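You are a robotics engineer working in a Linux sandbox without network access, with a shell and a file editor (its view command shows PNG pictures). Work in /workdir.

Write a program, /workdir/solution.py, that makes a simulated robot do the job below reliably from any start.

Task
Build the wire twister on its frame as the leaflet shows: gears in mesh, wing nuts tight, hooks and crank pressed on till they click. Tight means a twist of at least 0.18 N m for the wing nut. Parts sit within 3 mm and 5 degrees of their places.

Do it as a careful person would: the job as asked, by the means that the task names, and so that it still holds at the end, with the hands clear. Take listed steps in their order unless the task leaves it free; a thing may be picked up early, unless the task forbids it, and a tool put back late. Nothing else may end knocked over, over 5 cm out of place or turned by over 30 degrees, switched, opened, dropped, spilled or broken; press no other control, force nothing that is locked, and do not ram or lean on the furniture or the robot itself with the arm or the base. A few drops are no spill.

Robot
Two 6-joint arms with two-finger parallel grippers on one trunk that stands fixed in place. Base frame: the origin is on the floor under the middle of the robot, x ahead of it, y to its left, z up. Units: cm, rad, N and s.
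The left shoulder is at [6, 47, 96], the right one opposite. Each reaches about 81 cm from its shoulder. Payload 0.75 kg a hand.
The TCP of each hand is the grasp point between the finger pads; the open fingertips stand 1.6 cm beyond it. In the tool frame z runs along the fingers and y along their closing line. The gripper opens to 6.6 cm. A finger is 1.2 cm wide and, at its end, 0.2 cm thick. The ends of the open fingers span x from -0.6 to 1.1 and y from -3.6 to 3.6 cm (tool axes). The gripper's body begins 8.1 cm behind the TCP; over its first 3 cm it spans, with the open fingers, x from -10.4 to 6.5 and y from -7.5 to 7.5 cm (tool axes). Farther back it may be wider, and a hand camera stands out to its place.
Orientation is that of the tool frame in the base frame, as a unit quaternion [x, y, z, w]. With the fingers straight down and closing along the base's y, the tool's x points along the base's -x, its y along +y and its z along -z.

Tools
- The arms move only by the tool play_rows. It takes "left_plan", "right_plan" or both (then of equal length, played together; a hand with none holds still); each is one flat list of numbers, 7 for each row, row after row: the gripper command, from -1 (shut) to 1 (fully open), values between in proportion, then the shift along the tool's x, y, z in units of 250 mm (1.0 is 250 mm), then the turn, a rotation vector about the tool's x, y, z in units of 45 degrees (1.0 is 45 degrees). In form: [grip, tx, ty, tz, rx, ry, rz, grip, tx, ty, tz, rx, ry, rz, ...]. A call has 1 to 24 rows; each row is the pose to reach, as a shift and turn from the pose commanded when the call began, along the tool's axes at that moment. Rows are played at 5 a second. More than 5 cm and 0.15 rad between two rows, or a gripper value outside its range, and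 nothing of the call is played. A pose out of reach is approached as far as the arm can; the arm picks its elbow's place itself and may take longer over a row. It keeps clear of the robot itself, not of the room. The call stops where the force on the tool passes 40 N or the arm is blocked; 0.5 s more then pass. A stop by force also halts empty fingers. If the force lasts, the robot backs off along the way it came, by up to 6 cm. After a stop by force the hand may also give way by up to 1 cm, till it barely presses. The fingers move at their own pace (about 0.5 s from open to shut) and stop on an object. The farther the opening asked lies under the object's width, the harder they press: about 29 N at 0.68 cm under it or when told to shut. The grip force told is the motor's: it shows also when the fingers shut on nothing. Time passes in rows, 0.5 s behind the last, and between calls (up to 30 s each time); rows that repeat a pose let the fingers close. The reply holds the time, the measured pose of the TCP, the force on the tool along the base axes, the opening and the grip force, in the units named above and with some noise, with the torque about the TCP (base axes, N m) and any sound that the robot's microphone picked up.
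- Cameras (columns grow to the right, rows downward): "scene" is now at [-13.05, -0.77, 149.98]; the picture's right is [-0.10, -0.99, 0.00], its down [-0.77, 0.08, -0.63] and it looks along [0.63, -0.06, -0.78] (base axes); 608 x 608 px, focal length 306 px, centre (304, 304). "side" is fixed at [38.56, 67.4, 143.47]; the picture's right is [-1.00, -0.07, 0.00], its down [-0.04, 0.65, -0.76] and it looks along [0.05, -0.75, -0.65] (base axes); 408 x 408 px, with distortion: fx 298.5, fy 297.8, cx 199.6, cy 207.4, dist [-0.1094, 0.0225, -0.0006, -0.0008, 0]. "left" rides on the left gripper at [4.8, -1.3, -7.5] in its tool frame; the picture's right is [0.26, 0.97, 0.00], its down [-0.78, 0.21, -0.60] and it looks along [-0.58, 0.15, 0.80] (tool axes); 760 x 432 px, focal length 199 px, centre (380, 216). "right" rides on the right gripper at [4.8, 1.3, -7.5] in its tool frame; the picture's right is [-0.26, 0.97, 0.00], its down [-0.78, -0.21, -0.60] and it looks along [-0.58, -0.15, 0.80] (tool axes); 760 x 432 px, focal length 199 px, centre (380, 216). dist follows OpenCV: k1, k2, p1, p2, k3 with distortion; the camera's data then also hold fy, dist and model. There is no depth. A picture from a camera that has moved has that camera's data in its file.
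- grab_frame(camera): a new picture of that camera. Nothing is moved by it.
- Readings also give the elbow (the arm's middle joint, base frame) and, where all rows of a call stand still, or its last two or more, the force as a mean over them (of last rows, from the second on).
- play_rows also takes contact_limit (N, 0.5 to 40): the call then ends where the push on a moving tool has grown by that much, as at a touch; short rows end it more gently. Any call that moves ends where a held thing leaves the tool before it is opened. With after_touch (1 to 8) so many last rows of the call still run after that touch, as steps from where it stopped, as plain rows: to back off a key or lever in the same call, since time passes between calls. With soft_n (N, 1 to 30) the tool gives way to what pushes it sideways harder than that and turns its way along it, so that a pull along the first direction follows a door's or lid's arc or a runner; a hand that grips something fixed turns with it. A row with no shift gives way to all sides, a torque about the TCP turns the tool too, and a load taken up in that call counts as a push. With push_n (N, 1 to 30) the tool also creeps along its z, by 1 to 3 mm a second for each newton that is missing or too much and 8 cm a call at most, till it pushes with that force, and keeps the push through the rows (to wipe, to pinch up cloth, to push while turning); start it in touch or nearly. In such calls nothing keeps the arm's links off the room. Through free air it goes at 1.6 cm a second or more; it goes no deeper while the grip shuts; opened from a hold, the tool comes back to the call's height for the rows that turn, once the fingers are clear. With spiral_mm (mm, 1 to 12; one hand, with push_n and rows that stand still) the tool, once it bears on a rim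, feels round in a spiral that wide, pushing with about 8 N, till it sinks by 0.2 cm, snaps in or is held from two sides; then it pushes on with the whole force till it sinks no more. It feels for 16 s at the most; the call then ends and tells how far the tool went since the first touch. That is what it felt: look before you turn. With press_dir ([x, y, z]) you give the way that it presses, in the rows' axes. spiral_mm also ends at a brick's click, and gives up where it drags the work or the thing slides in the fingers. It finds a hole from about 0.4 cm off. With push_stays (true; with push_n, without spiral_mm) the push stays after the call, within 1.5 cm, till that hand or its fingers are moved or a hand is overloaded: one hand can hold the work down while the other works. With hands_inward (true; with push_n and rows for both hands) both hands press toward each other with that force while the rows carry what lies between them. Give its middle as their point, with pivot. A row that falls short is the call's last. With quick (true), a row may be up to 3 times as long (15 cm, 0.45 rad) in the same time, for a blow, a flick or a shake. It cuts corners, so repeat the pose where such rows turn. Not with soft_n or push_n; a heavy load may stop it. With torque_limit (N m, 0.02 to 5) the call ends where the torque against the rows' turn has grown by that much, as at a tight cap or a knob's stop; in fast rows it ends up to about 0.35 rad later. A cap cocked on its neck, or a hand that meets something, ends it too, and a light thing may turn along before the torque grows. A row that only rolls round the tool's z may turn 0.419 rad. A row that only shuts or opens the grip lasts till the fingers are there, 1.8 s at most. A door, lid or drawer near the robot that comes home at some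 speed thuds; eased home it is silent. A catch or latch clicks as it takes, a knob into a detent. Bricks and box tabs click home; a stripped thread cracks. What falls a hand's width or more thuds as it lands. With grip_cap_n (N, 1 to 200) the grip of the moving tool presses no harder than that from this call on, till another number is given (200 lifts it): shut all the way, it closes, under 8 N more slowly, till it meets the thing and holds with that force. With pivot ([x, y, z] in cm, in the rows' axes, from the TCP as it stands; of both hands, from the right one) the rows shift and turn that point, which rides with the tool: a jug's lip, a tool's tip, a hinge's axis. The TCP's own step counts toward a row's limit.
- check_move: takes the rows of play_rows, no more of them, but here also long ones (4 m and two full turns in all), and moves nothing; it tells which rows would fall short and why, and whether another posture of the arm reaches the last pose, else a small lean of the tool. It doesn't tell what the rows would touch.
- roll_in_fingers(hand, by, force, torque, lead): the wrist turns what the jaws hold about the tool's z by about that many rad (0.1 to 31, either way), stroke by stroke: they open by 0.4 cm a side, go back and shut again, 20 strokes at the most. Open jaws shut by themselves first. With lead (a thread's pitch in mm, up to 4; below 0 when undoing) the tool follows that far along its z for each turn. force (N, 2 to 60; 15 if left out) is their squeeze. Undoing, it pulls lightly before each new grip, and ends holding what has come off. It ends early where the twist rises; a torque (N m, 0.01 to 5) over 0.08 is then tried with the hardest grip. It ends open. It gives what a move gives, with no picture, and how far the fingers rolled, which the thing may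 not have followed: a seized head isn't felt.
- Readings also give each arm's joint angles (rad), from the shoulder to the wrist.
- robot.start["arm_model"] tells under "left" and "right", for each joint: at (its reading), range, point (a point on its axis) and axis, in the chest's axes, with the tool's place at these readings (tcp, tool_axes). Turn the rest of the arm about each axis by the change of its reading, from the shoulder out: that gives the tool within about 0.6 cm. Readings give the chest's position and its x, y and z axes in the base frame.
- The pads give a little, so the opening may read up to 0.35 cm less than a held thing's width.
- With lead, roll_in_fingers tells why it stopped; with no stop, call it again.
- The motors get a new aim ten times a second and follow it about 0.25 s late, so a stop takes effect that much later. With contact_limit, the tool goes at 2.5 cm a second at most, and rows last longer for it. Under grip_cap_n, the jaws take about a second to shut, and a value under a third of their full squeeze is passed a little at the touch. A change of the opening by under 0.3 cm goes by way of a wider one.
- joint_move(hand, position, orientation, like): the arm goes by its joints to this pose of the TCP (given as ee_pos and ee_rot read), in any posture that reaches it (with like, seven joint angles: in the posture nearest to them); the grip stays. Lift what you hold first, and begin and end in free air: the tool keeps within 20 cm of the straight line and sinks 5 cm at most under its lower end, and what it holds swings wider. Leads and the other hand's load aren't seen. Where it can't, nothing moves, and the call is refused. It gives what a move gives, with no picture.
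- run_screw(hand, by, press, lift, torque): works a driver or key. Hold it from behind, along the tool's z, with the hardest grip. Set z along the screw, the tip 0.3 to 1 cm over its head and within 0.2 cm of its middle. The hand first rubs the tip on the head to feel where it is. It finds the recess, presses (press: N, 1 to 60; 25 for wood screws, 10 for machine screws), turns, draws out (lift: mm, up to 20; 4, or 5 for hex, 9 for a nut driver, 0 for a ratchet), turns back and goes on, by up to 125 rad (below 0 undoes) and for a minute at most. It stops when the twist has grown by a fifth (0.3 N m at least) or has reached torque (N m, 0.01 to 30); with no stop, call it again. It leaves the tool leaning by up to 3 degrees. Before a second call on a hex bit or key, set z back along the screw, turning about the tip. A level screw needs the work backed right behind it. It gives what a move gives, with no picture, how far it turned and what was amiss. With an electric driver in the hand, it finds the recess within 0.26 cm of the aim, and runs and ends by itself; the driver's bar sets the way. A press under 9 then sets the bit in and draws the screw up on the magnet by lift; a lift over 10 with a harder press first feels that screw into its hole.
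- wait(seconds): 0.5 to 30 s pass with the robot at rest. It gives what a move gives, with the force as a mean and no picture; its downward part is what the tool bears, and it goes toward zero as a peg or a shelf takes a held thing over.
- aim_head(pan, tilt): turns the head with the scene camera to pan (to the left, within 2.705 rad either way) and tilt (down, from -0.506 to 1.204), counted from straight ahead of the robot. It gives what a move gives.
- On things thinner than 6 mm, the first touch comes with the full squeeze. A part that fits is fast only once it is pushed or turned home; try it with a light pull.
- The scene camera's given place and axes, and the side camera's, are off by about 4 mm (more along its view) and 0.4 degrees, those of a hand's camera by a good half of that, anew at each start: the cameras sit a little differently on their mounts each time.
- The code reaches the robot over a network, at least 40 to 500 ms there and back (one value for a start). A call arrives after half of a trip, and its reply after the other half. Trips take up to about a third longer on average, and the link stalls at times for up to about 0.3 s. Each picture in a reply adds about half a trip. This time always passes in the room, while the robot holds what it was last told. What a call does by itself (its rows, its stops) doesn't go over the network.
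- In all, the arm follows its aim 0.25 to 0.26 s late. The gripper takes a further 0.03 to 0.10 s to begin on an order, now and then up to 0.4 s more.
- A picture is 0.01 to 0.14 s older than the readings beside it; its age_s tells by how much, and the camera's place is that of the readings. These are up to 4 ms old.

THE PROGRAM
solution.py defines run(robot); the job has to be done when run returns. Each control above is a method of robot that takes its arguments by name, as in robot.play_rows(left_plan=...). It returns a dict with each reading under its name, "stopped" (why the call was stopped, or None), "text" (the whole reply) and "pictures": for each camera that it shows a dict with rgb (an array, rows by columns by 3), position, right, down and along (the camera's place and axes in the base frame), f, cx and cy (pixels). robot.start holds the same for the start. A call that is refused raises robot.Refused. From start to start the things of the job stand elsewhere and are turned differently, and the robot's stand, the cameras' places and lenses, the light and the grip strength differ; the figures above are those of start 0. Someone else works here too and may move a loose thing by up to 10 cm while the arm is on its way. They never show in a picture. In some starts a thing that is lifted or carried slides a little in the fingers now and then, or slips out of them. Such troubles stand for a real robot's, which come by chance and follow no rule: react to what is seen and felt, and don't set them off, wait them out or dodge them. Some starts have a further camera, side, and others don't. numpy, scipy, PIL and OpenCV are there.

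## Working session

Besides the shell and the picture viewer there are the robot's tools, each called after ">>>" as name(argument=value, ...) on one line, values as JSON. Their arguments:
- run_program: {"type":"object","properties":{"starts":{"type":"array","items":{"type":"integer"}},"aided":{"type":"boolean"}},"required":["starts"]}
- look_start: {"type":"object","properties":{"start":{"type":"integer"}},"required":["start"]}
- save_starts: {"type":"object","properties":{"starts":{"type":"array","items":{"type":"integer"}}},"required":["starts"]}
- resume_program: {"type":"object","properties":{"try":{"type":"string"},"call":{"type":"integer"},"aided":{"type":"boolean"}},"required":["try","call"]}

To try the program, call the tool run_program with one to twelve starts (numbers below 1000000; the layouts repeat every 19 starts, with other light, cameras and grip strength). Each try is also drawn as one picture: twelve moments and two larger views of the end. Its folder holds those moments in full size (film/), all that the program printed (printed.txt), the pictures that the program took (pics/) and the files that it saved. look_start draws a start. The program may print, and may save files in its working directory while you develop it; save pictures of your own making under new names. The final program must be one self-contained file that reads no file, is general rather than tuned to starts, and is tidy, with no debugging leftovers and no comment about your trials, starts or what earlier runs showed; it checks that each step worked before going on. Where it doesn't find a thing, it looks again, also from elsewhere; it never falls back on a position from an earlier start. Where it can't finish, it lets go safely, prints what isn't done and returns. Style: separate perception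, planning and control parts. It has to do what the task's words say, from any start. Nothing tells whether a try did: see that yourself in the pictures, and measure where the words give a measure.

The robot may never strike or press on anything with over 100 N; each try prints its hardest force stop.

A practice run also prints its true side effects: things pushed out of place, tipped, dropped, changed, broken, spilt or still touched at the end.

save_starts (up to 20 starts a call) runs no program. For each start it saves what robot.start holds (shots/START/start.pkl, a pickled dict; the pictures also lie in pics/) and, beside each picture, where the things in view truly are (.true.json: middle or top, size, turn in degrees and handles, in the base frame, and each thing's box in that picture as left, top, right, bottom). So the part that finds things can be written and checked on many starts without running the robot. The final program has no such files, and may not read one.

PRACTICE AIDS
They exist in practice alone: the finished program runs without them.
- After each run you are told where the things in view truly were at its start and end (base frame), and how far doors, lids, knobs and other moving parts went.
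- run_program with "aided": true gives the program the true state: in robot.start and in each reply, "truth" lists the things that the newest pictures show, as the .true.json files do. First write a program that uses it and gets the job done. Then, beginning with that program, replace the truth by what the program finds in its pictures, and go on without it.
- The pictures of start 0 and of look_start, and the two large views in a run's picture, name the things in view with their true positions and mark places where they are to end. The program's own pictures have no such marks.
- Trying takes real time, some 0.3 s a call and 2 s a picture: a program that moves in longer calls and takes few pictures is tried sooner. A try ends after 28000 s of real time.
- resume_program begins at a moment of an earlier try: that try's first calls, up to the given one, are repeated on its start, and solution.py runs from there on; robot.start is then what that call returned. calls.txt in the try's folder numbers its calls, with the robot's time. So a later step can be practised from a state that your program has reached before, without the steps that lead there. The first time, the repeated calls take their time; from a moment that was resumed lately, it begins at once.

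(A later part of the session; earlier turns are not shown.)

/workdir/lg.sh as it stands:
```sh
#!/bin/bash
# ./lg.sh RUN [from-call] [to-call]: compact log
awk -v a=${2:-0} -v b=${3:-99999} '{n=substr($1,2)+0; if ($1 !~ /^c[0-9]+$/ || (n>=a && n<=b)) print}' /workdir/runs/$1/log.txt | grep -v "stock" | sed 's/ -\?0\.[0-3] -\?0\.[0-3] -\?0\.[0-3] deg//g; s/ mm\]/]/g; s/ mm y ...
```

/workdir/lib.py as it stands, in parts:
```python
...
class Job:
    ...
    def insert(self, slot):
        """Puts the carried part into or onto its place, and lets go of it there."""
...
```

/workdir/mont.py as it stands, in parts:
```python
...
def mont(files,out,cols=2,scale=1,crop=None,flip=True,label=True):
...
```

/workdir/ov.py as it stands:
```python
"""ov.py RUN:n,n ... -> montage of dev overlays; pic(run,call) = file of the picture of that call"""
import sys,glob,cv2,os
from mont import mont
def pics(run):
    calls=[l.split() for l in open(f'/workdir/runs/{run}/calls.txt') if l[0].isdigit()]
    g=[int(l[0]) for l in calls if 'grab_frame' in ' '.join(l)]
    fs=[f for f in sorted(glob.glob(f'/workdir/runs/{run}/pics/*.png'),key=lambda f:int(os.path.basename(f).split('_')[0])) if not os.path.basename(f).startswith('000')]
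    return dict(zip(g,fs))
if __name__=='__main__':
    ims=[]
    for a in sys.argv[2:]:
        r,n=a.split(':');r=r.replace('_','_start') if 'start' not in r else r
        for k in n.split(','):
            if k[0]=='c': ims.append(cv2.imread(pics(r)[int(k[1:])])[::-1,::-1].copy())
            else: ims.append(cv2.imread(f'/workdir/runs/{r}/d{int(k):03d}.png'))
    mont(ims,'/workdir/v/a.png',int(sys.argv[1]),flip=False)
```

>>> run_program(starts=[32,33,34,36,41,43,45,40], aided=true)

```text
start 32: the program ran to its end; ended at 2305 s after 871 calls; force stops 0; side effects: none; picture: runs/035_start32/film.png
truly, at the start (base frame, cm): flanged bush middle [34.6, 24.1, 75.5], turned -96.0 degrees; flanged bush middle [34.1, 19.2, 75.5], turned -96.0 degrees; flanged bush middle [33.6, 14.2, 75.5], turned -96.0 degrees; flanged bush middle [33.1, 9.2, 75.5], turned -96.0 degrees; flanged bush middle [32.6, 4.2, 75.5], turned -96.0 degrees; large gear middle [68.0, -25.0, 76.6], turned -91.0 degrees; small gear middle [58.2, -23.3, 77.0], turned -91.0 degrees; small gear middle [61.5, -29.2, 77.0], turned -91.0 degrees; small gear middle [58.0, -34.9, 77.0], turned -91.0 degrees; crank gear middle [67.8, -33.8, 77.0], turned -91.0 degrees; spacer sleeve middle [62.6, 28.4, 75.1], turned -122.0 degrees; spacer sleeve middle [69.2, 26.1, 75.1], turned -71.0 degrees; gear cover middle [59.7, 16.9, 75.2], turned -87.0 degrees; wing nut middle [37.6, -15.1, 75.0], turned -95.0 degrees; wing nut middle [48.9, -23.2, 75.0], turned -143.0 degrees; wire hook middle [49.3, -45.9, 76.1], turned -102.0 degrees
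truly, at the end (base frame, cm): flanged bush middle [56.6, 1.5, 76.3], turned -143.0 degrees; flanged bush middle [52.6, -4.7, 76.3], turned -52.0 degrees; flanged bush middle [60.0, -5.1, 76.3], turned -158.0 degrees; flanged bush middle [56.2, -7.6, 76.3], turned -98.0 degrees; flanged bush middle [56.4, -2.8, 76.3], turned -96.0 degrees; large gear middle [56.4, -2.8, 77.8], turned -72.0 degrees; small gear middle [52.6, -4.8, 78.2], turned -95.0 degrees; small gear middle [60.0, -5.1, 78.2], turned -88.0 degrees; small gear middle [56.6, 1.5, 78.2], turned -73.0 degrees; crank gear middle [56.2, -7.6, 78.2], turned -57.0 degrees; spacer sleeve middle [51.3, -10.7, 77.7], turned -166.0 degrees; spacer sleeve middle [61.4, 2.1, 77.7], turned -134.0 degrees; gear cover middle [56.3, -4.2, 80.0], turned -92.0 degrees; wing nut middle [51.4, -10.7, 80.6], turned -67.0 degrees; wing nut middle [61.3, 2.1, 80.6], turned 34.0 degrees; wire hook middle [60.0, -5.1, 81.9], turned -7.0 degrees
Setback: a bush is not where it was seen.
Setback: a bush is not where it was seen.
Setback: a bush is not where it was seen.
The wire twister is built.

start 33: the program ran to its end; ended at 1737 s after 703 calls; force stops 0; side effects: none; picture: runs/035_start33/film.png
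truly, at the start (base frame, cm): flanged bush middle [34.0, 21.8, 75.5], turned -69.0 degrees; flanged bush middle [35.9, 17.2, 75.5], turned -69.0 degrees; flanged bush middle [37.7, 12.5, 75.5], turned -69.0 degrees; flanged bush middle [39.5, 7.9, 75.5], turned -69.0 degrees; flanged bush middle [41.3, 3.2, 75.5], turned -69.0 degrees; large gear middle [67.2, -25.2, 76.6], turned -101.0 degrees; small gear middle [57.8, -22.0, 77.0], turned -101.0 degrees; small gear middle [60.0, -28.3, 77.0], turned -101.0 degrees; small gear middle [55.6, -33.3, 77.0], turned -101.0 degrees; crank gear middle [65.5, -33.8, 77.0], turned -101.0 degrees; spacer sleeve middle [54.5, 31.0, 75.1], turned -99.0 degrees; spacer sleeve middle [47.8, 25.6, 75.1], turned -108.0 degrees; gear cover middle [57.9, 16.5, 75.2], turned -84.0 degrees; wing nut middle [44.9, -22.1, 75.0], turned -98.0 degrees; wing nut middle [34.6, -23.6, 75.0], turned -145.0 degrees; wire hook middle [37.8, -31.1, 76.1], turned -57.0 degrees
truly, at the end (base frame, cm): flanged bush middle [56.7, 0.5, 76.3], turned -108.0 degrees; flanged bush middle [52.9, -5.8, 76.3], turned -129.0 degrees; flanged bush middle [60.2, -6.0, 76.3], turned -89.0 degrees; flanged bush middle [56.6, -3.8, 76.3], turned -88.0 degrees; flanged bush middle [56.5, -8.6, 76.3], turned -89.0 degrees; large gear middle [56.6, -3.8, 77.8], turned -81.0 degrees; small gear middle [60.2, -6.0, 78.2], turned -68.0 degrees; small gear middle [56.7, 0.6, 78.2], turned -23.0 degrees; small gear middle [52.9, -5.8, 78.2], turned -80.0 degrees; crank gear middle [56.5, -8.6, 78.2], turned -65.0 degrees; spacer sleeve middle [61.5, 1.2, 77.7], turned -174.0 degrees; spacer sleeve middle [51.7, -11.8, 77.7], turned -153.0 degrees; gear cover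 middle [56.5, -5.2, 80.0], turned -91.0 degrees; wing nut middle [51.7, -11.8, 80.6], turned -62.0 degrees; wing nut middle [61.4, 1.2, 80.6], turned -116.0 degrees; wire hook middle [52.9, -5.8, 81.9], turned -102.0 degrees
The wire twister is built.

start 34: the program ran to its end; ended at 1724 s after 705 calls; force stops 0; side effects: none; picture: runs/035_start34/film.png
truly, at the start (base frame, cm): flanged bush middle [42.3, 15.2, 75.5], turned -124.0 degrees; flanged bush middle [39.6, 11.0, 75.5], turned -124.0 degrees; flanged bush middle [36.8, 6.9, 75.5], turned -124.0 degrees; flanged bush middle [34.0, 2.7, 75.5], turned -124.0 degrees; flanged bush middle [31.2, -1.4, 75.5], turned -124.0 degrees; large gear middle [67.3, -25.1, 76.6], turned -104.0 degrees; small gear middle [58.1, -21.4, 77.0], turned -104.0 degrees; small gear middle [60.0, -27.9, 77.0], turned -104.0 degrees; small gear middle [55.3, -32.7, 77.0], turned -104.0 degrees; crank gear middle [65.2, -33.7, 77.0], turned -104.0 degrees; spacer sleeve middle [52.9, 33.5, 75.1], turned -104.0 degrees; spacer sleeve middle [64.9, 28.3, 75.1], turned -67.0 degrees; gear cover middle [59.6, 15.8, 75.2], turned -102.0 degrees; wing nut middle [33.8, -9.2, 75.0], turned -67.0 degrees; wing nut middle [42.7, -18.8, 75.0], turned -98.0 degrees; wire hook middle [47.8, -35.1, 76.1], turned -80.0 degrees
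truly, at the end (base frame, cm): flanged bush middle [57.6, 0.8, 76.3], turned -90.0 degrees; flanged bush middle [60.5, -6.0, 76.3], turned -155.0 degrees; flanged bush middle [56.5, -8.2, 76.3], turned -154.0 degrees; flanged bush middle [57.1, -3.5, 76.3], turned -154.0 degrees; flanged bush middle [53.2, -5.1, 76.3], turned -142.0 degrees; large gear middle [57.1, -3.5, 77.8], turned -90.0 degrees; small gear middle [57.6, 0.8, 78.2], turned -53.0 degrees; small gear middle [60.5, -6.0, 78.2], turned -105.0 degrees; small gear middle [53.2, -5.1, 78.2], turned -78.0 degrees; crank gear middle [56.5, -8.2, 78.2], turned -95.0 degrees; spacer sleeve middle [51.5, -11.0, 77.7], turned -135.0 degrees; spacer sleeve middle [62.4, 1.0, 77.7], turned -145.0 degrees; gear cover middle [56.9, -4.9, 80.0], turned -97.0 degrees; wing nut middle [51.4, -11.0, 80.6], turned -69.0 degrees; wing nut middle [62.4, 1.0, 80.6], turned 52.0 degrees; wire hook middle [60.5, -6.0, 81.9], turned -90.0 degrees
The wire twister is built.

start 36: the program ran to its end; ended at 1831 s after 726 calls; force stops 0; side effects: none; picture: runs/035_start36/film.png
truly, at the start (base frame, cm): flanged bush middle [39.1, 19.3, 75.5], turned -115.0 degrees; flanged bush middle [37.0, 14.7, 75.5], turned -115.0 degrees; flanged bush middle [34.9, 10.2, 75.5], turned -115.0 degrees; flanged bush middle [32.8, 5.7, 75.5], turned -115.0 degrees; flanged bush middle [30.6, 1.2, 75.5], turned -115.0 degrees; large gear middle [67.3, -22.4, 76.6], turned -87.0 degrees; small gear middle [57.4, -21.4, 77.0], turned -87.0 degrees; small gear middle [61.1, -27.0, 77.0], turned -87.0 degrees; small gear middle [57.9, -33.0, 77.0], turned -87.0 degrees; crank gear middle [67.7, -31.1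, 77.0], turned -87.0 degrees; spacer sleeve middle [47.9, 23.3, 75.1], turned -111.0 degrees; spacer sleeve middle [70.5, 18.3, 75.1], turned -101.0 degrees; gear cover middle [61.4, 15.2, 75.2], turned -90.0 degrees; wing nut middle [37.4, -17.9, 75.0], turned -104.0 degrees; wing nut middle [43.7, -17.4, 75.0], turned -86.0 degrees; wire hook middle [36.9, -36.9, 76.1], turned -103.0 degrees
truly, at the end (base frame, cm): flanged bush middle [56.8, 1.4, 76.3], turned -143.0 degrees; flanged bush middle [52.9, -4.9, 76.3], turned -167.0 degrees; flanged bush middle [60.2, -5.1, 76.3], turned -142.0 degrees; flanged bush middle [56.6, -2.9, 76.3], turned -137.0 degrees; flanged bush middle [56.5, -7.7, 76.3], turned -142.0 degrees; large gear middle [56.6, -2.9, 77.8], turned -69.0 degrees; small gear middle [60.2, -5.1, 78.2], turned -54.0 degrees; small gear middle [56.7, 1.4, 78.2], turned -80.0 degrees; small gear middle [52.8, -4.9, 78.2], turned -65.0 degrees; crank gear middle [56.5, -7.7, 78.2], turned -56.0 degrees; spacer sleeve middle [51.6, -11.0, 77.7], turned -158.0 degrees; spacer sleeve middle [61.5, 2.0, 77.7], turned -140.0 degrees; gear cover middle [56.5, -4.4, 80.0], turned -92.0 degrees; wing nut middle [61.5, 2.0, 80.6], turned 55.0 degrees; wing nut middle [51.6, -10.9, 80.6], turned -60.0 degrees; wire hook middle [52.8, -4.9, 81.9], turned -31.0 degrees
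Setback: a sleeve is not where it was seen.
The wire twister is built.

start 41: the program ran to its end; ended at 2847 s after 989 calls; force stops 0; side effects: none; picture: runs/035_start41/film.png
truly, at the start (base frame, cm): flanged bush middle [38.1, 27.1, 75.5], turned -99.0 degrees; flanged bush middle [37.3, 22.2, 75.5], turned -99.0 degrees; flanged bush middle [36.5, 17.2, 75.5], turned -99.0 degrees; flanged bush middle [35.7, 12.3, 75.5], turned -99.0 degrees; flanged bush middle [35.0, 7.4, 75.5], turned -99.0 degrees; large gear middle [62.1, -23.7, 76.6], turned -92.0 degrees; small gear middle [52.3, -22.0, 77.0], turned -92.0 degrees; small gear middle [55.5, -27.9, 77.0], turned -92.0 degrees; small gear middle [51.9, -33.6, 77.0], turned -92.0 degrees; crank gear middle [61.8, -32.5, 77.0], turned -92.0 degrees; spacer sleeve middle [46.7, 22.1, 75.1], turned -90.0 degrees; spacer sleeve middle [70.0, 22.1, 75.1], turned -79.0 degrees; gear cover middle [59.6, 17.1, 75.2], turned -91.0 degrees; wing nut middle [39.7, -18.8, 75.0], turned -75.0 degrees; wing nut middle [35.7, -20.7, 75.0], turned -90.0 degrees; wire hook middle [36.4, -38.6, 76.1], turned -78.0 degrees
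truly, at the end (base frame, cm): flanged bush middle [56.7, 1.0, 76.3], turned -159.0 degrees; flanged bush middle [52.7, -5.1, 76.3], turned -65.0 degrees; flanged bush middle [56.5, -3.2, 76.3], turned -97.0 degrees; flanged bush middle [60.1, -5.5, 76.3], turned -130.0 degrees; flanged bush middle [56.2, -8.0, 76.3], turned -132.0 degrees; large gear middle [56.5, -3.2, 77.8], turned -78.0 degrees; small gear middle [60.1, -5.5, 78.2], turned -46.0 degrees; small gear middle [56.7, 1.1, 78.2], turned -32.0 degrees; small gear middle [52.7, -5.1, 78.2], turned -89.0 degrees; crank gear middle [56.3, -8.0, 78.2], turned -50.0 degrees; spacer sleeve middle [51.3, -11.1, 77.7], turned -131.0 degrees; spacer sleeve middle [61.5, 1.6, 77.7], turned -141.0 degrees; gear cover middle [56.4, -4.7, 80.0], turned -93.0 degrees; wing nut middle [51.3, -11.1, 80.6], turned -57.0 degrees; wing nut middle [61.5, 1.6, 80.6], turned 72.0 degrees; wire hook middle [52.7, -5.1, 81.9], turned -2.0 degrees
Setback: a bush has slipped out of the fingers.
The wire twister is built.

start 43: the program ran to its end; ended at 1778 s after 738 calls; force stops 0; side effects: none; picture: runs/035_start43/film.png
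truly, at the start (base frame, cm): flanged bush middle [43.5, 25.7, 75.5], turned -115.0 degrees; flanged bush middle [41.4, 21.2, 75.5], turned -115.0 degrees; flanged bush middle [39.3, 16.7, 75.5], turned -115.0 degrees; flanged bush middle [37.2, 12.1, 75.5], turned -115.0 degrees; flanged bush middle [35.1, 7.6, 75.5], turned -115.0 degrees; large gear middle [62.9, -21.2, 76.6], turned -86.0 degrees; small gear middle [53.0, -20.5, 77.0], turned -86.0 degrees; small gear middle [56.8, -26.0, 77.0], turned -86.0 degrees; small gear middle [53.8, -32.0, 77.0], turned -86.0 degrees; crank gear middle [63.5, -30.0, 77.0], turned -86.0 degrees; spacer sleeve middle [62.5, 29.4, 75.1], turned -75.0 degrees; spacer sleeve middle [53.4, 26.9, 75.1], turned -94.0 degrees; gear cover middle [57.9, 15.2, 75.2], turned -99.0 degrees; wing nut middle [33.4, -10.4, 75.0], turned -32.0 degrees; wing nut middle [41.0, -26.3, 75.0], turned -144.0 degrees; wire hook middle [38.6, -40.8, 76.1], turned -60.0 degrees
truly, at the end (base frame, cm): flanged bush middle [56.8, 0.6, 76.3], turned -179.0 degrees; flanged bush middle [52.9, -5.6, 76.3], turned -94.0 degrees; flanged bush middle [56.7, -3.7, 76.3], turned -64.0 degrees; flanged bush middle [60.3, -5.9, 76.3], turned -137.0 degrees; flanged bush middle [56.5, -8.5, 76.3], turned -143.0 degrees; large gear middle [56.7, -3.7, 77.8], turned -69.0 degrees; small gear middle [52.9, -5.6, 78.2], turned -67.0 degrees; small gear middle [56.9, 0.6, 78.2], turned -81.0 degrees; small gear middle [60.3, -5.9, 78.2], turned -93.0 degrees; crank gear middle [56.5, -8.5, 78.2], turned -58.0 degrees; spacer sleeve middle [61.6, 1.2, 77.7], turned -70.0 degrees; spacer sleeve middle [51.7, -11.6, 77.7], turned -143.0 degrees; gear cover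 middle [56.6, -5.1, 80.0], turned -92.0 degrees; wing nut middle [51.6, -11.7, 80.6], turned -58.0 degrees; wing nut middle [61.5, 1.3, 80.6], turned -108.0 degrees; wire hook middle [52.9, -5.6, 81.9], turned -79.0 degrees
Setback: a sleeve is not where it was seen.
The wire twister is built.

start 45: the program ran to its end; ended at 1882 s after 747 calls; force stops 0; side effects: none; picture: runs/035_start45/film.png
truly, at the start (base frame, cm): flanged bush middle [40.8, 27.3, 75.5], turned -92.0 degrees; flanged bush middle [40.6, 22.3, 75.5], turned -92.0 degrees; flanged bush middle [40.4, 17.3, 75.5], turned -92.0 degrees; flanged bush middle [40.2, 12.3, 75.5], turned -92.0 degrees; flanged bush middle [40.0, 7.3, 75.5], turned -92.0 degrees; large gear middle [65.6, -22.6, 76.6], turned -98.0 degrees; small gear middle [56.1, -19.9, 77.0], turned -98.0 degrees; small gear middle [58.7, -26.1, 77.0], turned -98.0 degrees; small gear middle [54.5, -31.4, 77.0], turned -98.0 degrees; crank gear middle [64.4, -31.3, 77.0], turned -98.0 degrees; spacer sleeve middle [47.7, 23.2, 75.1], turned -53.0 degrees; spacer sleeve middle [47.1, 15.6, 75.1], turned -90.0 degrees; gear cover middle [61.4, 16.8, 75.2], turned -96.0 degrees; wing nut middle [42.3, -22.2, 75.0], turned -64.0 degrees; wing nut middle [35.9, -16.9, 75.0], turned -110.0 degrees; wire hook middle [43.6, -33.8, 76.1], turned -86.0 degrees
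truly, at the end (base frame, cm): flanged bush middle [57.0, 1.2, 76.3], turned -66.0 degrees; flanged bush middle [53.0, -5.0, 76.3], turned -158.0 degrees; flanged bush middle [56.8, -3.1, 76.3], turned -149.0 degrees; flanged bush middle [60.4, -5.3, 76.3], turned -138.0 degrees; flanged bush middle [56.7, -7.9, 76.3], turned -115.0 degrees; large gear middle [56.8, -3.1, 77.8], turned -78.0 degrees; small gear middle [57.0, 1.2, 78.2], turned -96.0 degrees; small gear middle [60.4, -5.3, 78.2], turned -114.0 degrees; small gear middle [53.0, -5.1, 78.2], turned -89.0 degrees; crank gear middle [56.7, -7.9, 78.2], turned -69.0 degrees; spacer sleeve middle [51.9, -11.0, 77.7], turned -95.0 degrees; spacer sleeve middle [61.7, 1.8, 77.7], turned -146.0 degrees; gear cover middle [56.7, -4.5, 80.0], turned -92.0 degrees; wing nut middle [51.8, -11.0, 80.6], turned -66.0 degrees; wing nut middle [61.7, 1.9, 80.6], turned 70.0 degrees; wire hook middle [53.0, -5.1, 81.9], turned -103.0 degrees
The wire twister is built.

start 40: the program ran to its end; ended at 1762 s after 731 calls; force stops 0; side effects: none; picture: runs/035_start40/film.png
truly, at the start (base frame, cm): flanged bush middle [35.9, 26.0, 75.5], turned -80.0 degrees; flanged bush middle [36.8, 21.1, 75.5], turned -80.0 degrees; flanged bush middle [37.6, 16.2, 75.5], turned -80.0 degrees; flanged bush middle [38.5, 11.2, 75.5], turned -80.0 degrees; flanged bush middle [39.4, 6.3, 75.5], turned -80.0 degrees; large gear middle [66.8, -22.0, 76.6], turned -89.0 degrees; small gear middle [57.0, -20.8, 77.0], turned -89.0 degrees; small gear middle [60.5, -26.5, 77.0], turned -89.0 degrees; small gear middle [57.1, -32.4, 77.0], turned -89.0 degrees; crank gear middle [66.9, -30.8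, 77.0], turned -89.0 degrees; spacer sleeve middle [48.8, 28.1, 75.1], turned -67.0 degrees; spacer sleeve middle [52.0, 24.1, 75.1], turned -69.0 degrees; gear cover middle [65.6, 15.9, 75.2], turned -102.0 degrees; wing nut middle [41.8, -15.8, 75.0], turned -50.0 degrees; wing nut middle [42.0, -30.8, 75.0], turned -152.0 degrees; wire hook middle [49.3, -41.9, 76.1], turned -117.0 degrees
truly, at the end (base frame, cm): flanged bush middle [56.6, 1.5, 76.3], turned -38.0 degrees; flanged bush middle [53.0, -5.0, 76.3], turned -40.0 degrees; flanged bush middle [56.6, -2.8, 76.3], turned -100.0 degrees; flanged bush middle [60.4, -4.8, 76.3], turned -100.0 degrees; flanged bush middle [56.8, -7.6, 76.3], turned -99.0 degrees; large gear middle [56.6, -2.8, 77.8], turned -68.0 degrees; small gear middle [56.6, 1.5, 78.2], turned -32.0 degrees; small gear middle [60.3, -4.8, 78.2], turned -47.0 degrees; small gear middle [53.0, -5.0, 78.2], turned -94.0 degrees; crank gear middle [56.8, -7.6, 78.2], turned -52.0 degrees; spacer sleeve middle [52.1, -11.0, 77.7], turned -112.0 degrees; spacer sleeve middle [61.2, 2.4, 77.7], turned -142.0 degrees; gear cover middle [56.7, -4.2, 80.0], turned -88.0 degrees; wing nut middle [52.1, -11.0, 80.6], turned -65.0 degrees; wing nut middle [61.2, 2.5, 80.6], turned 68.0 degrees; wire hook middle [60.3, -4.8, 81.9], turned -26.0 degrees
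The wire twister is built.
```

```bash
cd /workdir; cp -r src /tmp/src_bak6; for s in 32 36 41 43; do echo == $s; ./lg.sh 035_start$s | grep -B3 -A16 SETBACK | grep -v "frame \|mouth\|lowered\|pressed" | head -48 | cut -c1-200; done
```

```text
== 32
c67 CHECKPOINT 1 t=184 cpu=55 rss=327
c68 PLAN bush right [18. 64.17 18. ] .25 [33.17 9.13 74.68] [56.55 -8.33 75.48]
c70 look .35 [-3.1 -4.1 0] #1 T(2.4 4.8 -.8)
c70 SETBACK a bush is not where it was seen
c81 hints bush [33.17 9.13 76.08] ((.52 [33.17 9.13 75.58]) (.38 [33.42 11.63 75.58]) (.35 [31.92 6.63 75.58]) (.25 [34.42 16.38 74.98]))
c89 stray .58 1.20 .00 [33.11 9.15 74.61] #3 T(-.1 .5 -.1)
c89 stray .58 1.20 .00 [33.11 9.15 74.61] #4 T(-.1 .5 -.1)
c89 stray .58 1.20 .00 [33.11 9.15 74.61] #5 T(-.1 .5 -.1)
c123 PLAN bush right [18. 34.23 18. ] 1.26 [33.11 9.15 74.61] [56.54 -8.33 75.48]
c125 look 1.25 [-.2 .5 0] #6 T(.0 .0 -.1)
c127 hover 1.27 [.1 .1 -.3] #7 T(0 0 .1)
c130 closed 1.89 [.0 -.9 -1.5] [ .99 -.09 2.88]
c133 held 1.89 .75 [.4 .2 .0] #8 T(-1.2 -1.3 -.3 mm yaw 0 tilt 1)
c140 slot .69 [.2 .2 0] #11 T(-1.0 -1.1 -.7)
c140 CHECKPOINT 2 t=372 cpu=97 rss=327
c140 PLAN bush right [30. 65.7 30. ] .69 [33.61 14.15 74.68] [60.25 -5.56 75.48]
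c142 look .51 [-1.0 -1.0 .0] #12 T(.9 .4 -.8)
c142 SETBACK a bush is not where it was seen
c153 hints bush [33.61 14.15 76.08] ((.63 [33.61 14.15 76.18]) (.36 [33.36 11.15 75.58]) (.30 [32.11 7.9 76.18]) (.19 [31.11 2.4 74.98]))
c161 stray .71 1.21 .00 [33.59 14.07 74.61] #14 T(.1 .3 -.1)
c161 stray .71 1.21 .00 [33.59 14.07 74.61] #15 T(.1 .3 -.1)
c161 stray .71 1.21 .00 [33.59 14.07 74.61] #16 T(.1 .3 -.1)
c195 PLAN bush right [30. 95.69 30. ] 1.73 [33.59 14.07 74.61] [60.24 -5.56 75.48]
c198 look .88 [-.5 .6 .0] #17 T(.6 -.4 -.1)
c200 hover .93 [.0 .1 0] #18 T(.6 -.4 -.1)
c204 closed 1.82 [-.9 -.1 -.4] [1.27 .1 2.68]
c207 held 1.82 .81 [.1 .0 1.3] #19 T(-.8 -.6 -1.5 mm yaw -0 tilt 1)
c213 wiggled [-.5 .1 -2.0]
--
c217 CHECKPOINT 3 t=573 cpu=143 rss=327
c217 PLAN bush right [24. 62.51 24. ] .54 [32.6 4.13 74.68] [56.57 -3.44 75.48]
c219 look .47 [-1.4 .2 0] #23 T(.3 .5 -.8)
c219 SETBACK a bush is not where it was seen
c230 hints bush [32.6 4.13 76.08] ((.52 [32.6 4.13 76.18]) (.28 [33.6 10.88 74.98]) (.23 [33.35 7.38 74.98]) (.15 [34.35 16.13 74.98]))
c238 stray .59 1.15 .00 [32.47 4.1 74.64] #25 T(.3 1.0 -.4)
c238 stray .59 1.15 .00 [32.47 4.1 74.64] #26 T(.3 1.0 -.4)
c238 stray .59 1.15 .00 [32.47 4.1 74.64] #27 T(.3 1.0 -.4)
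c272 PLAN bush right [24. 32.62 24. ] 1.51 [32.47 4.1 74.64] [56.53 -3.46 75.48]
c274 look 1.20 [.3 .9 0] #28 T(.0 .0 -.4)
c276 hover 1.26 [.4 .0 -.4] #29 T(-.4 .0 .0)
c279 closed 1.84 [.5 1.6 .5] [.92 .12 2.72]
c282 held 1.84 .85 [.0 0 0] #30 T(-1.0 -.5 -.6 mm yaw -0 tilt 1)
c289 rubbed [.5 .3 4.6]
== 36
c286 PLAN sleeve right [ 3. 52.93 3. ] .01 [40. -2. 74.03] [ 51.81 -11.6 76.63]
c288 look .87 [.2 .9 .0] #77 T(-.2 -1.9 -.3)
c290 hover .00 [-2.9 2.7 .0] #78
c290 SETBACK a sleeve is not where it was seen
c299 hints sleeve [40.02 -1.91 76.03] ((.47 [41.52 6.34 74.93]) (.28 [29.77 -1.41 77.33]) (.25 [49.52 3.84 74.93]) (.25 [36.27 3.59 80.93]))
c309 stray .54 1.34 .00 [41.87 6.68 74.03] #80 T(.3 -.8 -.3)
c309 stray .54 1.34 .00 [41.87 6.68 74.03] #81 T(.3 -.8 -.3)
c309 stray .54 1.34 .00 [41.87 6.68 74.03] #82 T(.3 -.8 -.3)
c325 PLAN sleeve right [18. 56.25 18. ] .31 [41.87 6.68 74.03] [ 51.79 -11.6 76.63]
c327 look 1.35 [.6 2.0 .0] #83 T(-.3 -2.9 -.3)
c329 hover 1.06 [-.2 .2 .3] #84 T(0 -3.1 -.6)
c332 closed 1.64 [.1 .3 .6] [.67 .01 2.18]
c335 held 1.64 .78 [-.1 -.3 -1.5] #85 T(-1.0 -2.1 -.2)
c342 slot .49 [.3 -.7 0] #88 T(0 -1.7 -.3)
== 41
c136 look .84 [.1 .1 0] #13 T(.3 -3.8 -.4)
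c138 hover .85 [.1 -1.5 -.7] #14 T(.2 -2.2 .3)
c141 closed 1.90 [-.3 .1 -.3] [ 1.48 -.03 2.54]
c142 SETBACK a bush has slipped out of the fingers
c143 TEXT play_rows stopped in row 1 (left hand): the held thing left the tool; the commanded pose is now the measured one
c158 hints bush [36.37 17.45 76.04] ((.69 [36.87 16.95 75.54]) (.09 [35.62 21.7 81.54]) (.09 [50.12 3.45 77.34]) (.08 [34.37 18.7 82.14]))
c166 stray .67 1.03 43.24 [36.19 17.61 74.93] #16 T(4.1 -6.1 -9.3 mm yaw -0 tilt 43)
c166 stray .67 1.03 43.24 [36.19 17.61 74.93] #17 T(4.1 -6.1 -9.3 mm yaw -0 tilt 43)
c166 stray .67 1.03 43.24 [36.19 17.61 74.93] #18 T(4.1 -6.1 -9.3 mm yaw -0 tilt 43)
c217 PLAN bush left [ 39. -45.07 4.71] 2.23 [36.19 17.61 74.93] [56.72 -2.95 75.44]
c219 look 1.16 [-.2 .3 0] #19 T(4.3 -6.4 -9.3 mm yaw -0 tilt 43)
c221 hover 1.20 [.0 -.1 -.1] #20 T(4.3 -6.3 -9.2 mm yaw -0 tilt 43)
c223 closed 1.86 [-.2 -.5 -1.6] [ 1.43 -.06 2.67]
c226 held 1.86 .59 [.2 -.1 .0] #21 T(-2.5 -6.4 -.7 mm yaw 0 tilt 1)
c230 rubbed [.8 -.8 6.4 mm -.3 -.4 .1 deg]
== 43
c243 CHECKPOINT 11 t=528 cpu=83 rss=327
c245 PLAN sleeve left [45. 13.08 45. ] 2.54 [62.87 29.7 73.94] [61.85 1.82 76.54]
c248 look .01 [9.3 -9.0 0] #69
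c248 SETBACK a sleeve is not where it was seen
c261 hints sleeve [62.87 29.7 75.94] ((.49 [65.12 25.7 74.84]) (.34 [65.37 36.95 74.84]) (.26 [70.12 28.95 74.84]) (.23 [63.37 39.7 74.84]))
c269 stray .51 1.43 .00 [65.63 25.3 73.93] #71 T(-4.3 -3.0 .7)
c269 stray .51 1.43 .00 [65.63 25.3 73.93] #72 T(-4.3 -3.0 .7)
c269 stray .51 1.43 .00 [65.63 25.3 73.93] #73 T(-4.3 -3.0 .7)
c284 PLAN sleeve left [ 45. -59.99 45. ] 2.71 [65.63 25.3 73.93] [61.84 1.78 76.54]
c287 look 1.38 [.2 -1.2 .0] #74 T(-4.5 -1.8 .7)
c289 hover 1.31 [-.1 1.2 .3] #75 T(-4.5 -3.0 .4)
c293 closed 1.68 [2.1 .7 .2 mm 0 -.4 .1 deg] [1.14 .22 2.04]
c296 held 1.68 .70 [.0 .1 .1] #76 T(-6.6 -2.2 1.3 mm yaw -0 tilt 1)
c304 slot .52 [-.8 .2 0] #79 T(-6.0 -3.2 .7)
```

View /workdir/runs/035_start41/film.png

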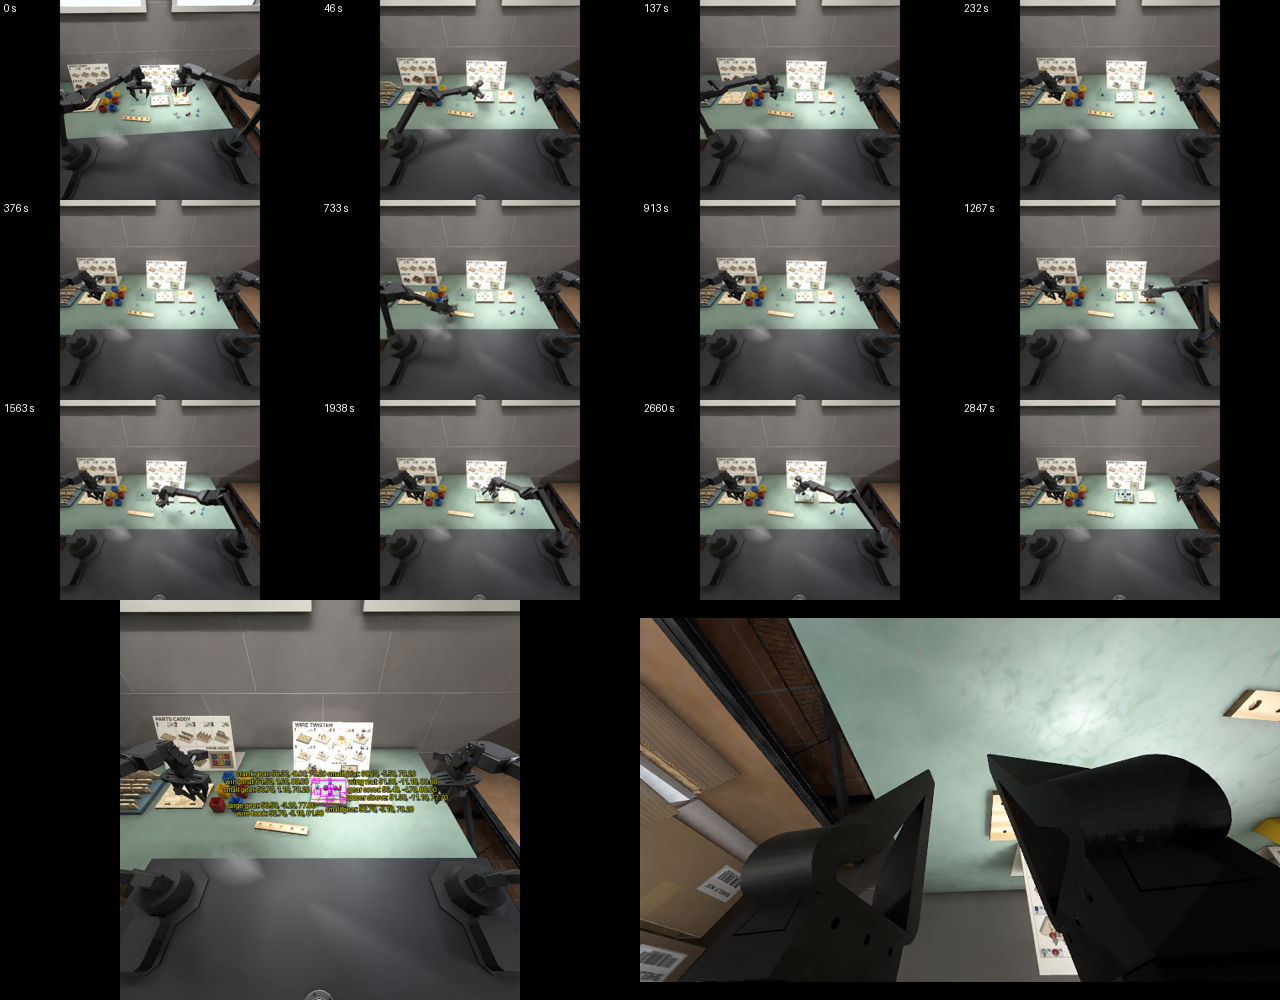

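```bash
cd /workdir && python3 ov.py 6 035_32:1,12,23,6,17,28; grep -c stock runs/035_start*/log.txt | tr '\n' ' '; grep "stock\|CHECKP" runs/035_start41/log.txt | cut -c1-60 | tr '\n' ';' | sed 's/cpu=[0-9]* rss=[0-9]*//g;s/CHECKPOINT/CK/g' | cut -c1-1800; echo; grep stock runs/035_start41/log.txt | sed -n '1,4p' | cut -c1-700; grep -h "TEXT" runs/035_start*/log.txt | sed 's/^c[0-9]* *//; s/[0-9.]\+/N/g' | cut -c1-150 | sort | uniq -c | sort -rn
```

```text
runs/035_start32/log.txt:8 runs/035_start33/log.txt:1 runs/035_start34/log.txt:2 runs/035_start36/log.txt:3 runs/035_start40/log.txt:2 runs/035_start41/log.txt:9 runs/035_start43/log.txt:2 runs/035_start45/log.txt:3 c35 CK 0 t=100 ;c49 stock ((bush 35.80 12.50 1.16) (bush 35.10 7.60 1.12) (b;c67 stock ((bush 35.80 12.50 1.16) (bush 35.10 7.60 1.12) (b;c85 stock ((bush 35.80 12.50 1.16) (bush 35.00 7.50 1.14) (b;c85 CK 1 t=254 ;c108 CK 2 t=310 ;c131 CK 3 t=367 ;c181 stock ((bush 36.20 17.60 1.03) (bush 37.10 22.40 1.08) ;c199 stock ((bush 36.20 17.60 1.03) (bush 37.10 22.40 1.08) ;c217 stock ((bush 36.20 17.60 1.03) (bush 37.10 22.40 1.08) ;c235 CK 4 t=663 ;c256 CK 5 t=713 ;c284 CK 6 t=781 ;c299 stock ((crank  62.40 -31.90 0.73) (small  52.60 -33.10 ;c317 stock ((crank  62.40 -31.90 0.77) (small  52.60 -33.10 ;c335 stock ((crank  62.40 -31.90 0.77) (small  52.60 -33.10 ;c425 CK 7 t=1244 ;c448 CK 8 t=1304 ;c470 CK 9 t=1362 ;c491 CK 10 t=1411 ;c511 CK 11 t=1458 ;c533 CK 12 t=1513 ;c565 CK 13 t=1596 ;c592 CK 14 t=1659 ;c706 CK 15 t=2025 ;c901 CK 16 t=2618 ;c924 CK 17 t=2679 ;c947 CK 18 t=2736 ;c967 CK 19 t=2787 ;c987 CK 20 t=2838 ;

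c49 stock ((bush 35.80 12.50 1.16) (bush 35.10 7.60 1.12) (bush 36.50 17.50 1.10) (bush 37.20 22.40 1.04) (bush 37.90 27.40 0.91) (small  52.60 -33.10 1.14) (small  56.10 -27.40 0.91) (small  52.80 -21.50 0.84) (sleeve 46.60 22.50 0.94) (sleeve 70.00 23.00 0.84) (cover 59.60 19.30 1.21) (wing n 40.00 -18.50 0.89) (wing n 36.10 -20.40 0.85) (hook 57.80 -45.00 1.04) (hook 42.50 -40.70 1.03) (hook 37.10 -38.30 1.00) (crank 38.00 -28.80 1.04)) 88
c67 stock ((bush 35.80 12.50 1.16) (bush 35.10 7.60 1.12) (bush 36.50 17.50 1.10) (bush 37.20 22.40 1.04) (bush 37.90 27.40 0.91) (crank  62.40 -31.90 0.79) (small  52.80 -21.50 1.21) (small  52.60 -33.20 1.18) (small  56.10 -27.40 1.07) (sleeve 46.60 22.50 0.94) (sleeve 70.00 23.00 0.84) (cover 59.60 19.30 1.21) (wing n 40.00 -18.50 0.89) (wing n 36.10 -20.40 0.85) (hook 42.50 -40.70 1.10) (hook 57.80 -45.00 1.04) (hook 37.10 -38.20 1.00) (crank 38.00 -28.90 1.21)) 75
c85 stock ((bush 35.80 12.50 1.16) (bush 35.00 7.50 1.14) (bush 36.50 17.50 1.10) (bush 37.20 22.40 1.04) (bush 37.80 27.30 0.96) (crank  62.40 -31.90 0.79) (small  52.80 -21.50 1.21) (small  52.60 -33.20 1.18) (small  56.10 -27.40 1.07) (sleeve 46.60 22.50 0.94) (sleeve 70.00 23.00 0.84) (cover 59.50 19.20 1.35) (wing n 36.30 -20.50 1.09) (wing n 40.00 -18.50 0.89) (hook 42.50 -40.70 1.10) (hook 57.80 -45.00 1.04) (hook 37.10 -38.20 1.00) (crank 38.00 -28.90 1.21)) 65
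c181 stock ((bush 36.20 17.60 1.03) (bush 37.10 22.40 1.08) (bush 37.80 27.30 0.84) (crank  62.40 -31.90 0.74) (small  52.60 -33.10 1.19) (small  56.10 -27.40 0.92) (small  52.80 -21.50 0.86) (sleeve 46.60 22.50 0.92) (sleeve 70.00 23.00 0.83) (cover 59.60 19.30 1.13) (wing n 40.00 -18.50 0.92) (wing n 36.10 -20.40 0.90) (hook 42.50 -40.70 1.02) (hook 37.10 -38.30 1.02) (hook 57.80 -45.00 1.02) (crank 38.00 -28.80 1.05)) 88
     32 TEXT play_rows heard: snap
     16 TEXT play_rows stopped in row N (right hand): the torque grew by the amount asked; the commanded pose is now the measured one
     16 TEXT play_rows stopped in row N (left hand): the torque grew by the amount asked; the commanded pose is now the measured one
      1 TEXT play_rows stopped in row N (left hand): the held thing left the tool; the commanded pose is now the measured one
```

View /workdir/v/a.png

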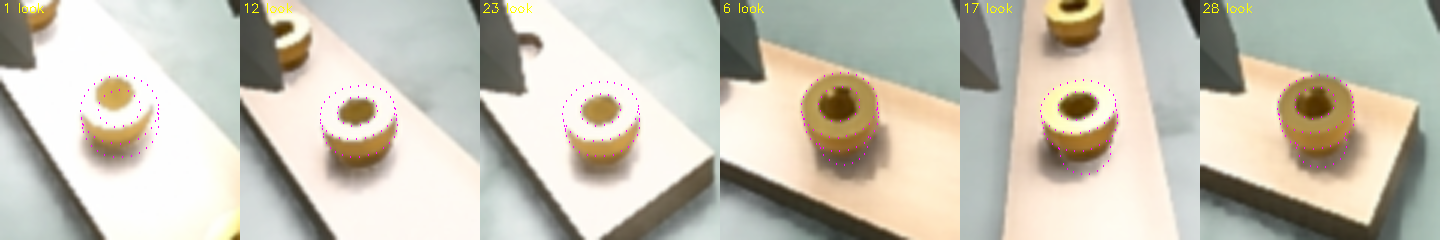

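```bash
cd /workdir && ./lg.sh 035_start41 335 425 | cut -c1-170 | grep -v "^c[0-9]* frame\|mouth\|lowered\|pressed"; ./lg.sh 035_start41 706 901 | cut -c1-150 | grep -v "^c[0-9]* frame [.0-9]"; python3 - <<'E'
import sys;sys.path.insert(0,'/workdir')
from ov import *
P=pics('035_start41');ks=[k for k in P if 35<k<68];print(ks)
mont([cv2.imread(P[k])[::-1,::-1].copy()[60:432,80:680] for k in ks[1:3]+ks[8:10]],'v/a.png',2,flip=False)
E
```

```text
c343 hints large gear [56.73 -2.88 76.04] ((.11 [ 69.98 -14.63 79.14]) (.05 [ 55.73 -16.88 80.34]))
c350 stray .15 .44 49.92 [ 69.53 -15.28 74.55] #37
c350 stray .15 .44 49.92 [ 69.53 -15.28 74.55] #38
c350 stray .15 .44 49.92 [ 69.53 -15.28 74.55] #39
c357 stray .06 .41 48.97 [ 56.13 -20.71 80.37] #40
c357 stray .06 .41 48.97 [ 56.13 -20.71 80.37] #41
c357 stray .06 .41 48.97 [ 56.13 -20.71 80.37] #42
c357 stray .05 .59 142.13 [ 62.3 -20.04 83.15] #43
c357 stray .05 .59 142.13 [ 62.3 -20.04 83.15] #44
c357 stray .05 .59 142.13 [ 62.3 -20.04 83.15] #45
c366 hints large gear [49. 6. 76.04] ((.12 [53.25 -6. 76.14]) (.12 [56.75 -8. 76.74]) (.08 [56.5 -2. 77.34]) (.06 [56. -5.5 82.74]))
c397 hints large gear [ 49. -12. 76.04] ((.22 [ 62.5 -23.25 77.34]) (.20 [60.5 -5. 76.74]) (.16 [ 59.75 -23. 79.14]) (.14 [57. -7.75 76.74]))
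c405 stray .36 1.07 .00 [ 62.59 -23.04 74.71] #46 T(-4.9 -6.6 -1.1 mm yaw -1 tilt 0)
c405 stray .36 1.07 .00 [ 62.59 -23.04 74.71] #47 T(-4.9 -6.6 -1.1 mm yaw -1 tilt 0)
c405 stray .36 1.07 .00 [ 62.59 -23.04 74.71] #48 T(-4.9 -6.6 -1.1 mm yaw -1 tilt 0)
c405 PLAN large gear right [27. 22.95 27. ] .56 [ 62.59 -23.04 74.71] [56.73 -2.88 75.84]
c407 look .98 [-.1 -.1 0] #49 T(-4.8 -6.5 -1.1 mm yaw -1 tilt 0)
c409 hover 1.05 [.3 .3 -.5] #50 T(-5.1 -6.8 -.6 mm yaw -1 tilt 0)
c412 closed 1.08 [.6 .4 .6] [1.68 .02 3.86]
c415 held 1.08 .57 [.1 0 .0] #51 T(-2.7 -7.1 -1.5)
c420 rubbed [1.6 1.3 5.0]
c425 slot .84 [1.4 1.1 .0 mm 0 0 4.5 deg] #54 T(-3.7 -7.5 -.5)
c425 CHECKPOINT 7 t=1244 cpu=265 rss=326
c425 PLAN small gear right [36. -8.65 36. ] 1.26 [ 56.09 -27.42 74.64] [56.67 1.4 75.84]
c706 slot .83 [-.1 .1 -.5 mm 0 .0 125.0 deg] #116 T(-2.9 -5.9 .1 mm yaw -1 tilt 0)
c706 CHECKPOINT 15 t=2025 cpu=324 rss=326
c708 PLAN cover left [ 39. -54.53 39.01] 1.31 [56.71 -2.89 78.84] [56.71 12.11 78.84]
c710 look .97 [.8 -.8 -.3] #117
c712 hover .87 [-.4 .5 .4] #118
c717 closed 2.46 [.4 -.1 -.3] [1.46 .02 2.56]
c718 drawn [5.3 9.6 -.3 mm .5 .3 .4 deg] [. 8. .] 6.50 2.46
c719 drawn [9.0 15.3 -.8 mm .9 .5 1.0 deg] [.42 8.77 . ] 6.50 2.43
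c720 drawn [6.3 11.7 -1.1 mm .5 .2 .9 deg] [1.15 9.99 . ] 6.50 2.44
c721 drawn [6.3 14.4 -1.7 mm .3 .5 1.2 deg] [ 1.65 10.92 . ] 6.50 2.43
c722 drawn [.0 6.4 -1.7 mm .5 .7 .1 deg] [ 2.11 11.81 . ] 6.50 2.43
c723 drawn [0 7.0 -1.8 mm .3 .9 .3 deg] [ 2.03 11.83 . ] 6.50 2.43
c724 drawn [.3 7.5 -2.1 mm .3 1.0 .4 deg] [ 1.93 11.84 . ] 6.50 2.43
c729 frame off its goal [2.6 -12.7 .0 mm .0 0 -1.6 deg]
c731 PLAN wing nut right [. .82 . ] .10 [ 36.29 -20.53 74.04] [40. -2. 74.04]
c733 look .91 [-1.4 2.3 0] #120 T(-4.5 -4.0 -.4 mm yaw -1 tilt 0)
c735 hover .96 [.1 -.1 -.6] #121 T(-4.6 -3.8 .1 mm yaw -1 tilt 0)
c739 closed 3.49 [-.1 -.8 .7] [ .34 -.08 2.15]
c747 PLAN wing nut left [ 21. -85.24 21. ] .68 [40. -2. 74.04] [61.74 15.88 79.65]
c749 look .89 [.9 -3.0 0 mm 0 0 -1.2 deg] #122 T(-1.9 -4.0 -.4 mm yaw -1 tilt 0)
c751 hover .73 [0 -.8 -.8] #123 T(-1.9 -3.2 .4)
c755 closed 3.50 [-.7 .1 0] [ .83 -.08 2.26]
c758 held 3.50 .56 [-.3 0 0] #124 T(1.5 -8.6 -1.7 mm yaw 0 tilt 1)
c767 on stud [-.6 .7 -7.7 mm -.2 .4 -.1 deg]
c768 swung [-.5 1.2 -7.5]
c772 slot 1.07 [-.1 -.2 8.3 mm 0 0 41.6 deg] #127 T(1.0 -7.8 -1.7)
c861 TEXT play_rows stopped in row 10 (left hand): the torque grew by the amount asked; the commanded pose is now the measured one
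c861 fork 114.00 [-5.5 -5.0 -.9 mm 46.8 -26.3 -166.2 deg] .00
c864 slot .94 [-.1 .2 -.8 mm 0 .0 78.6 deg] #129 T(.1 -8.2 .4 mm yaw -1 tilt 0)
c874 TEXT play_rows stopped in row 14 (left hand): the torque grew by the amount asked; the commanded pose is now the measured one
c874 fork -29.18 [-4.1 -6.1 1.7 mm 5.6 -2.8 -19.5 deg] -.01
c877 slot .98 [.0 -.3 -.7 mm 0 0 74.8 deg] #131 T(0 -8.3 .2)
c877 PLAN cover left [ 39. -55.19 39.01] 1.29 [56.97 11.06 78.84] [56.71 -2.89 78.84]
c882 look .90 [-.2 -1.2 .4] #132
c884 hover .90 [-.2 .2 0] #133
c890 closed 2.43 [.8 -.9 .8] [1.31 .01 2.52]
c891 drawn [5.9 3.2 -1.0] [-.15 -8. . ] 6.50 2.43
c892 drawn [-.2 -1.4 -2.6 mm .1 .4 .3 deg] [ .32 -7.74 . ] 6.50 2.41
c893 drawn [-2.1 -2.6 -3.8 mm .2 .5 -.5 deg] [ .3 -7.85 . ] 6.50 2.41
c894 drawn [-2.8 -2.7 -5.0 mm 0 .5 -.4 deg] [ .13 -8.06 . ] 6.50 2.40
c895 drawn [.5 2.1 -5.3 mm .2 .8 .2 deg] [-.1 -8.27 . ] 6.50 2.40
c896 drawn [-1.5 -2.1 -6.2 mm .3 .7 -.1 deg] [-.06 -8.11 . ] 6.50 2.41
c901 frame off its goal [-.2 3.3 .0 mm .0 0 -3.0 deg]
c901 CHECKPOINT 16 t=2618 cpu=349 rss=326
[38, 40, 42, 45, 47, 49, 52, 54, 56, 58, 61, 63, 65, 67]
```

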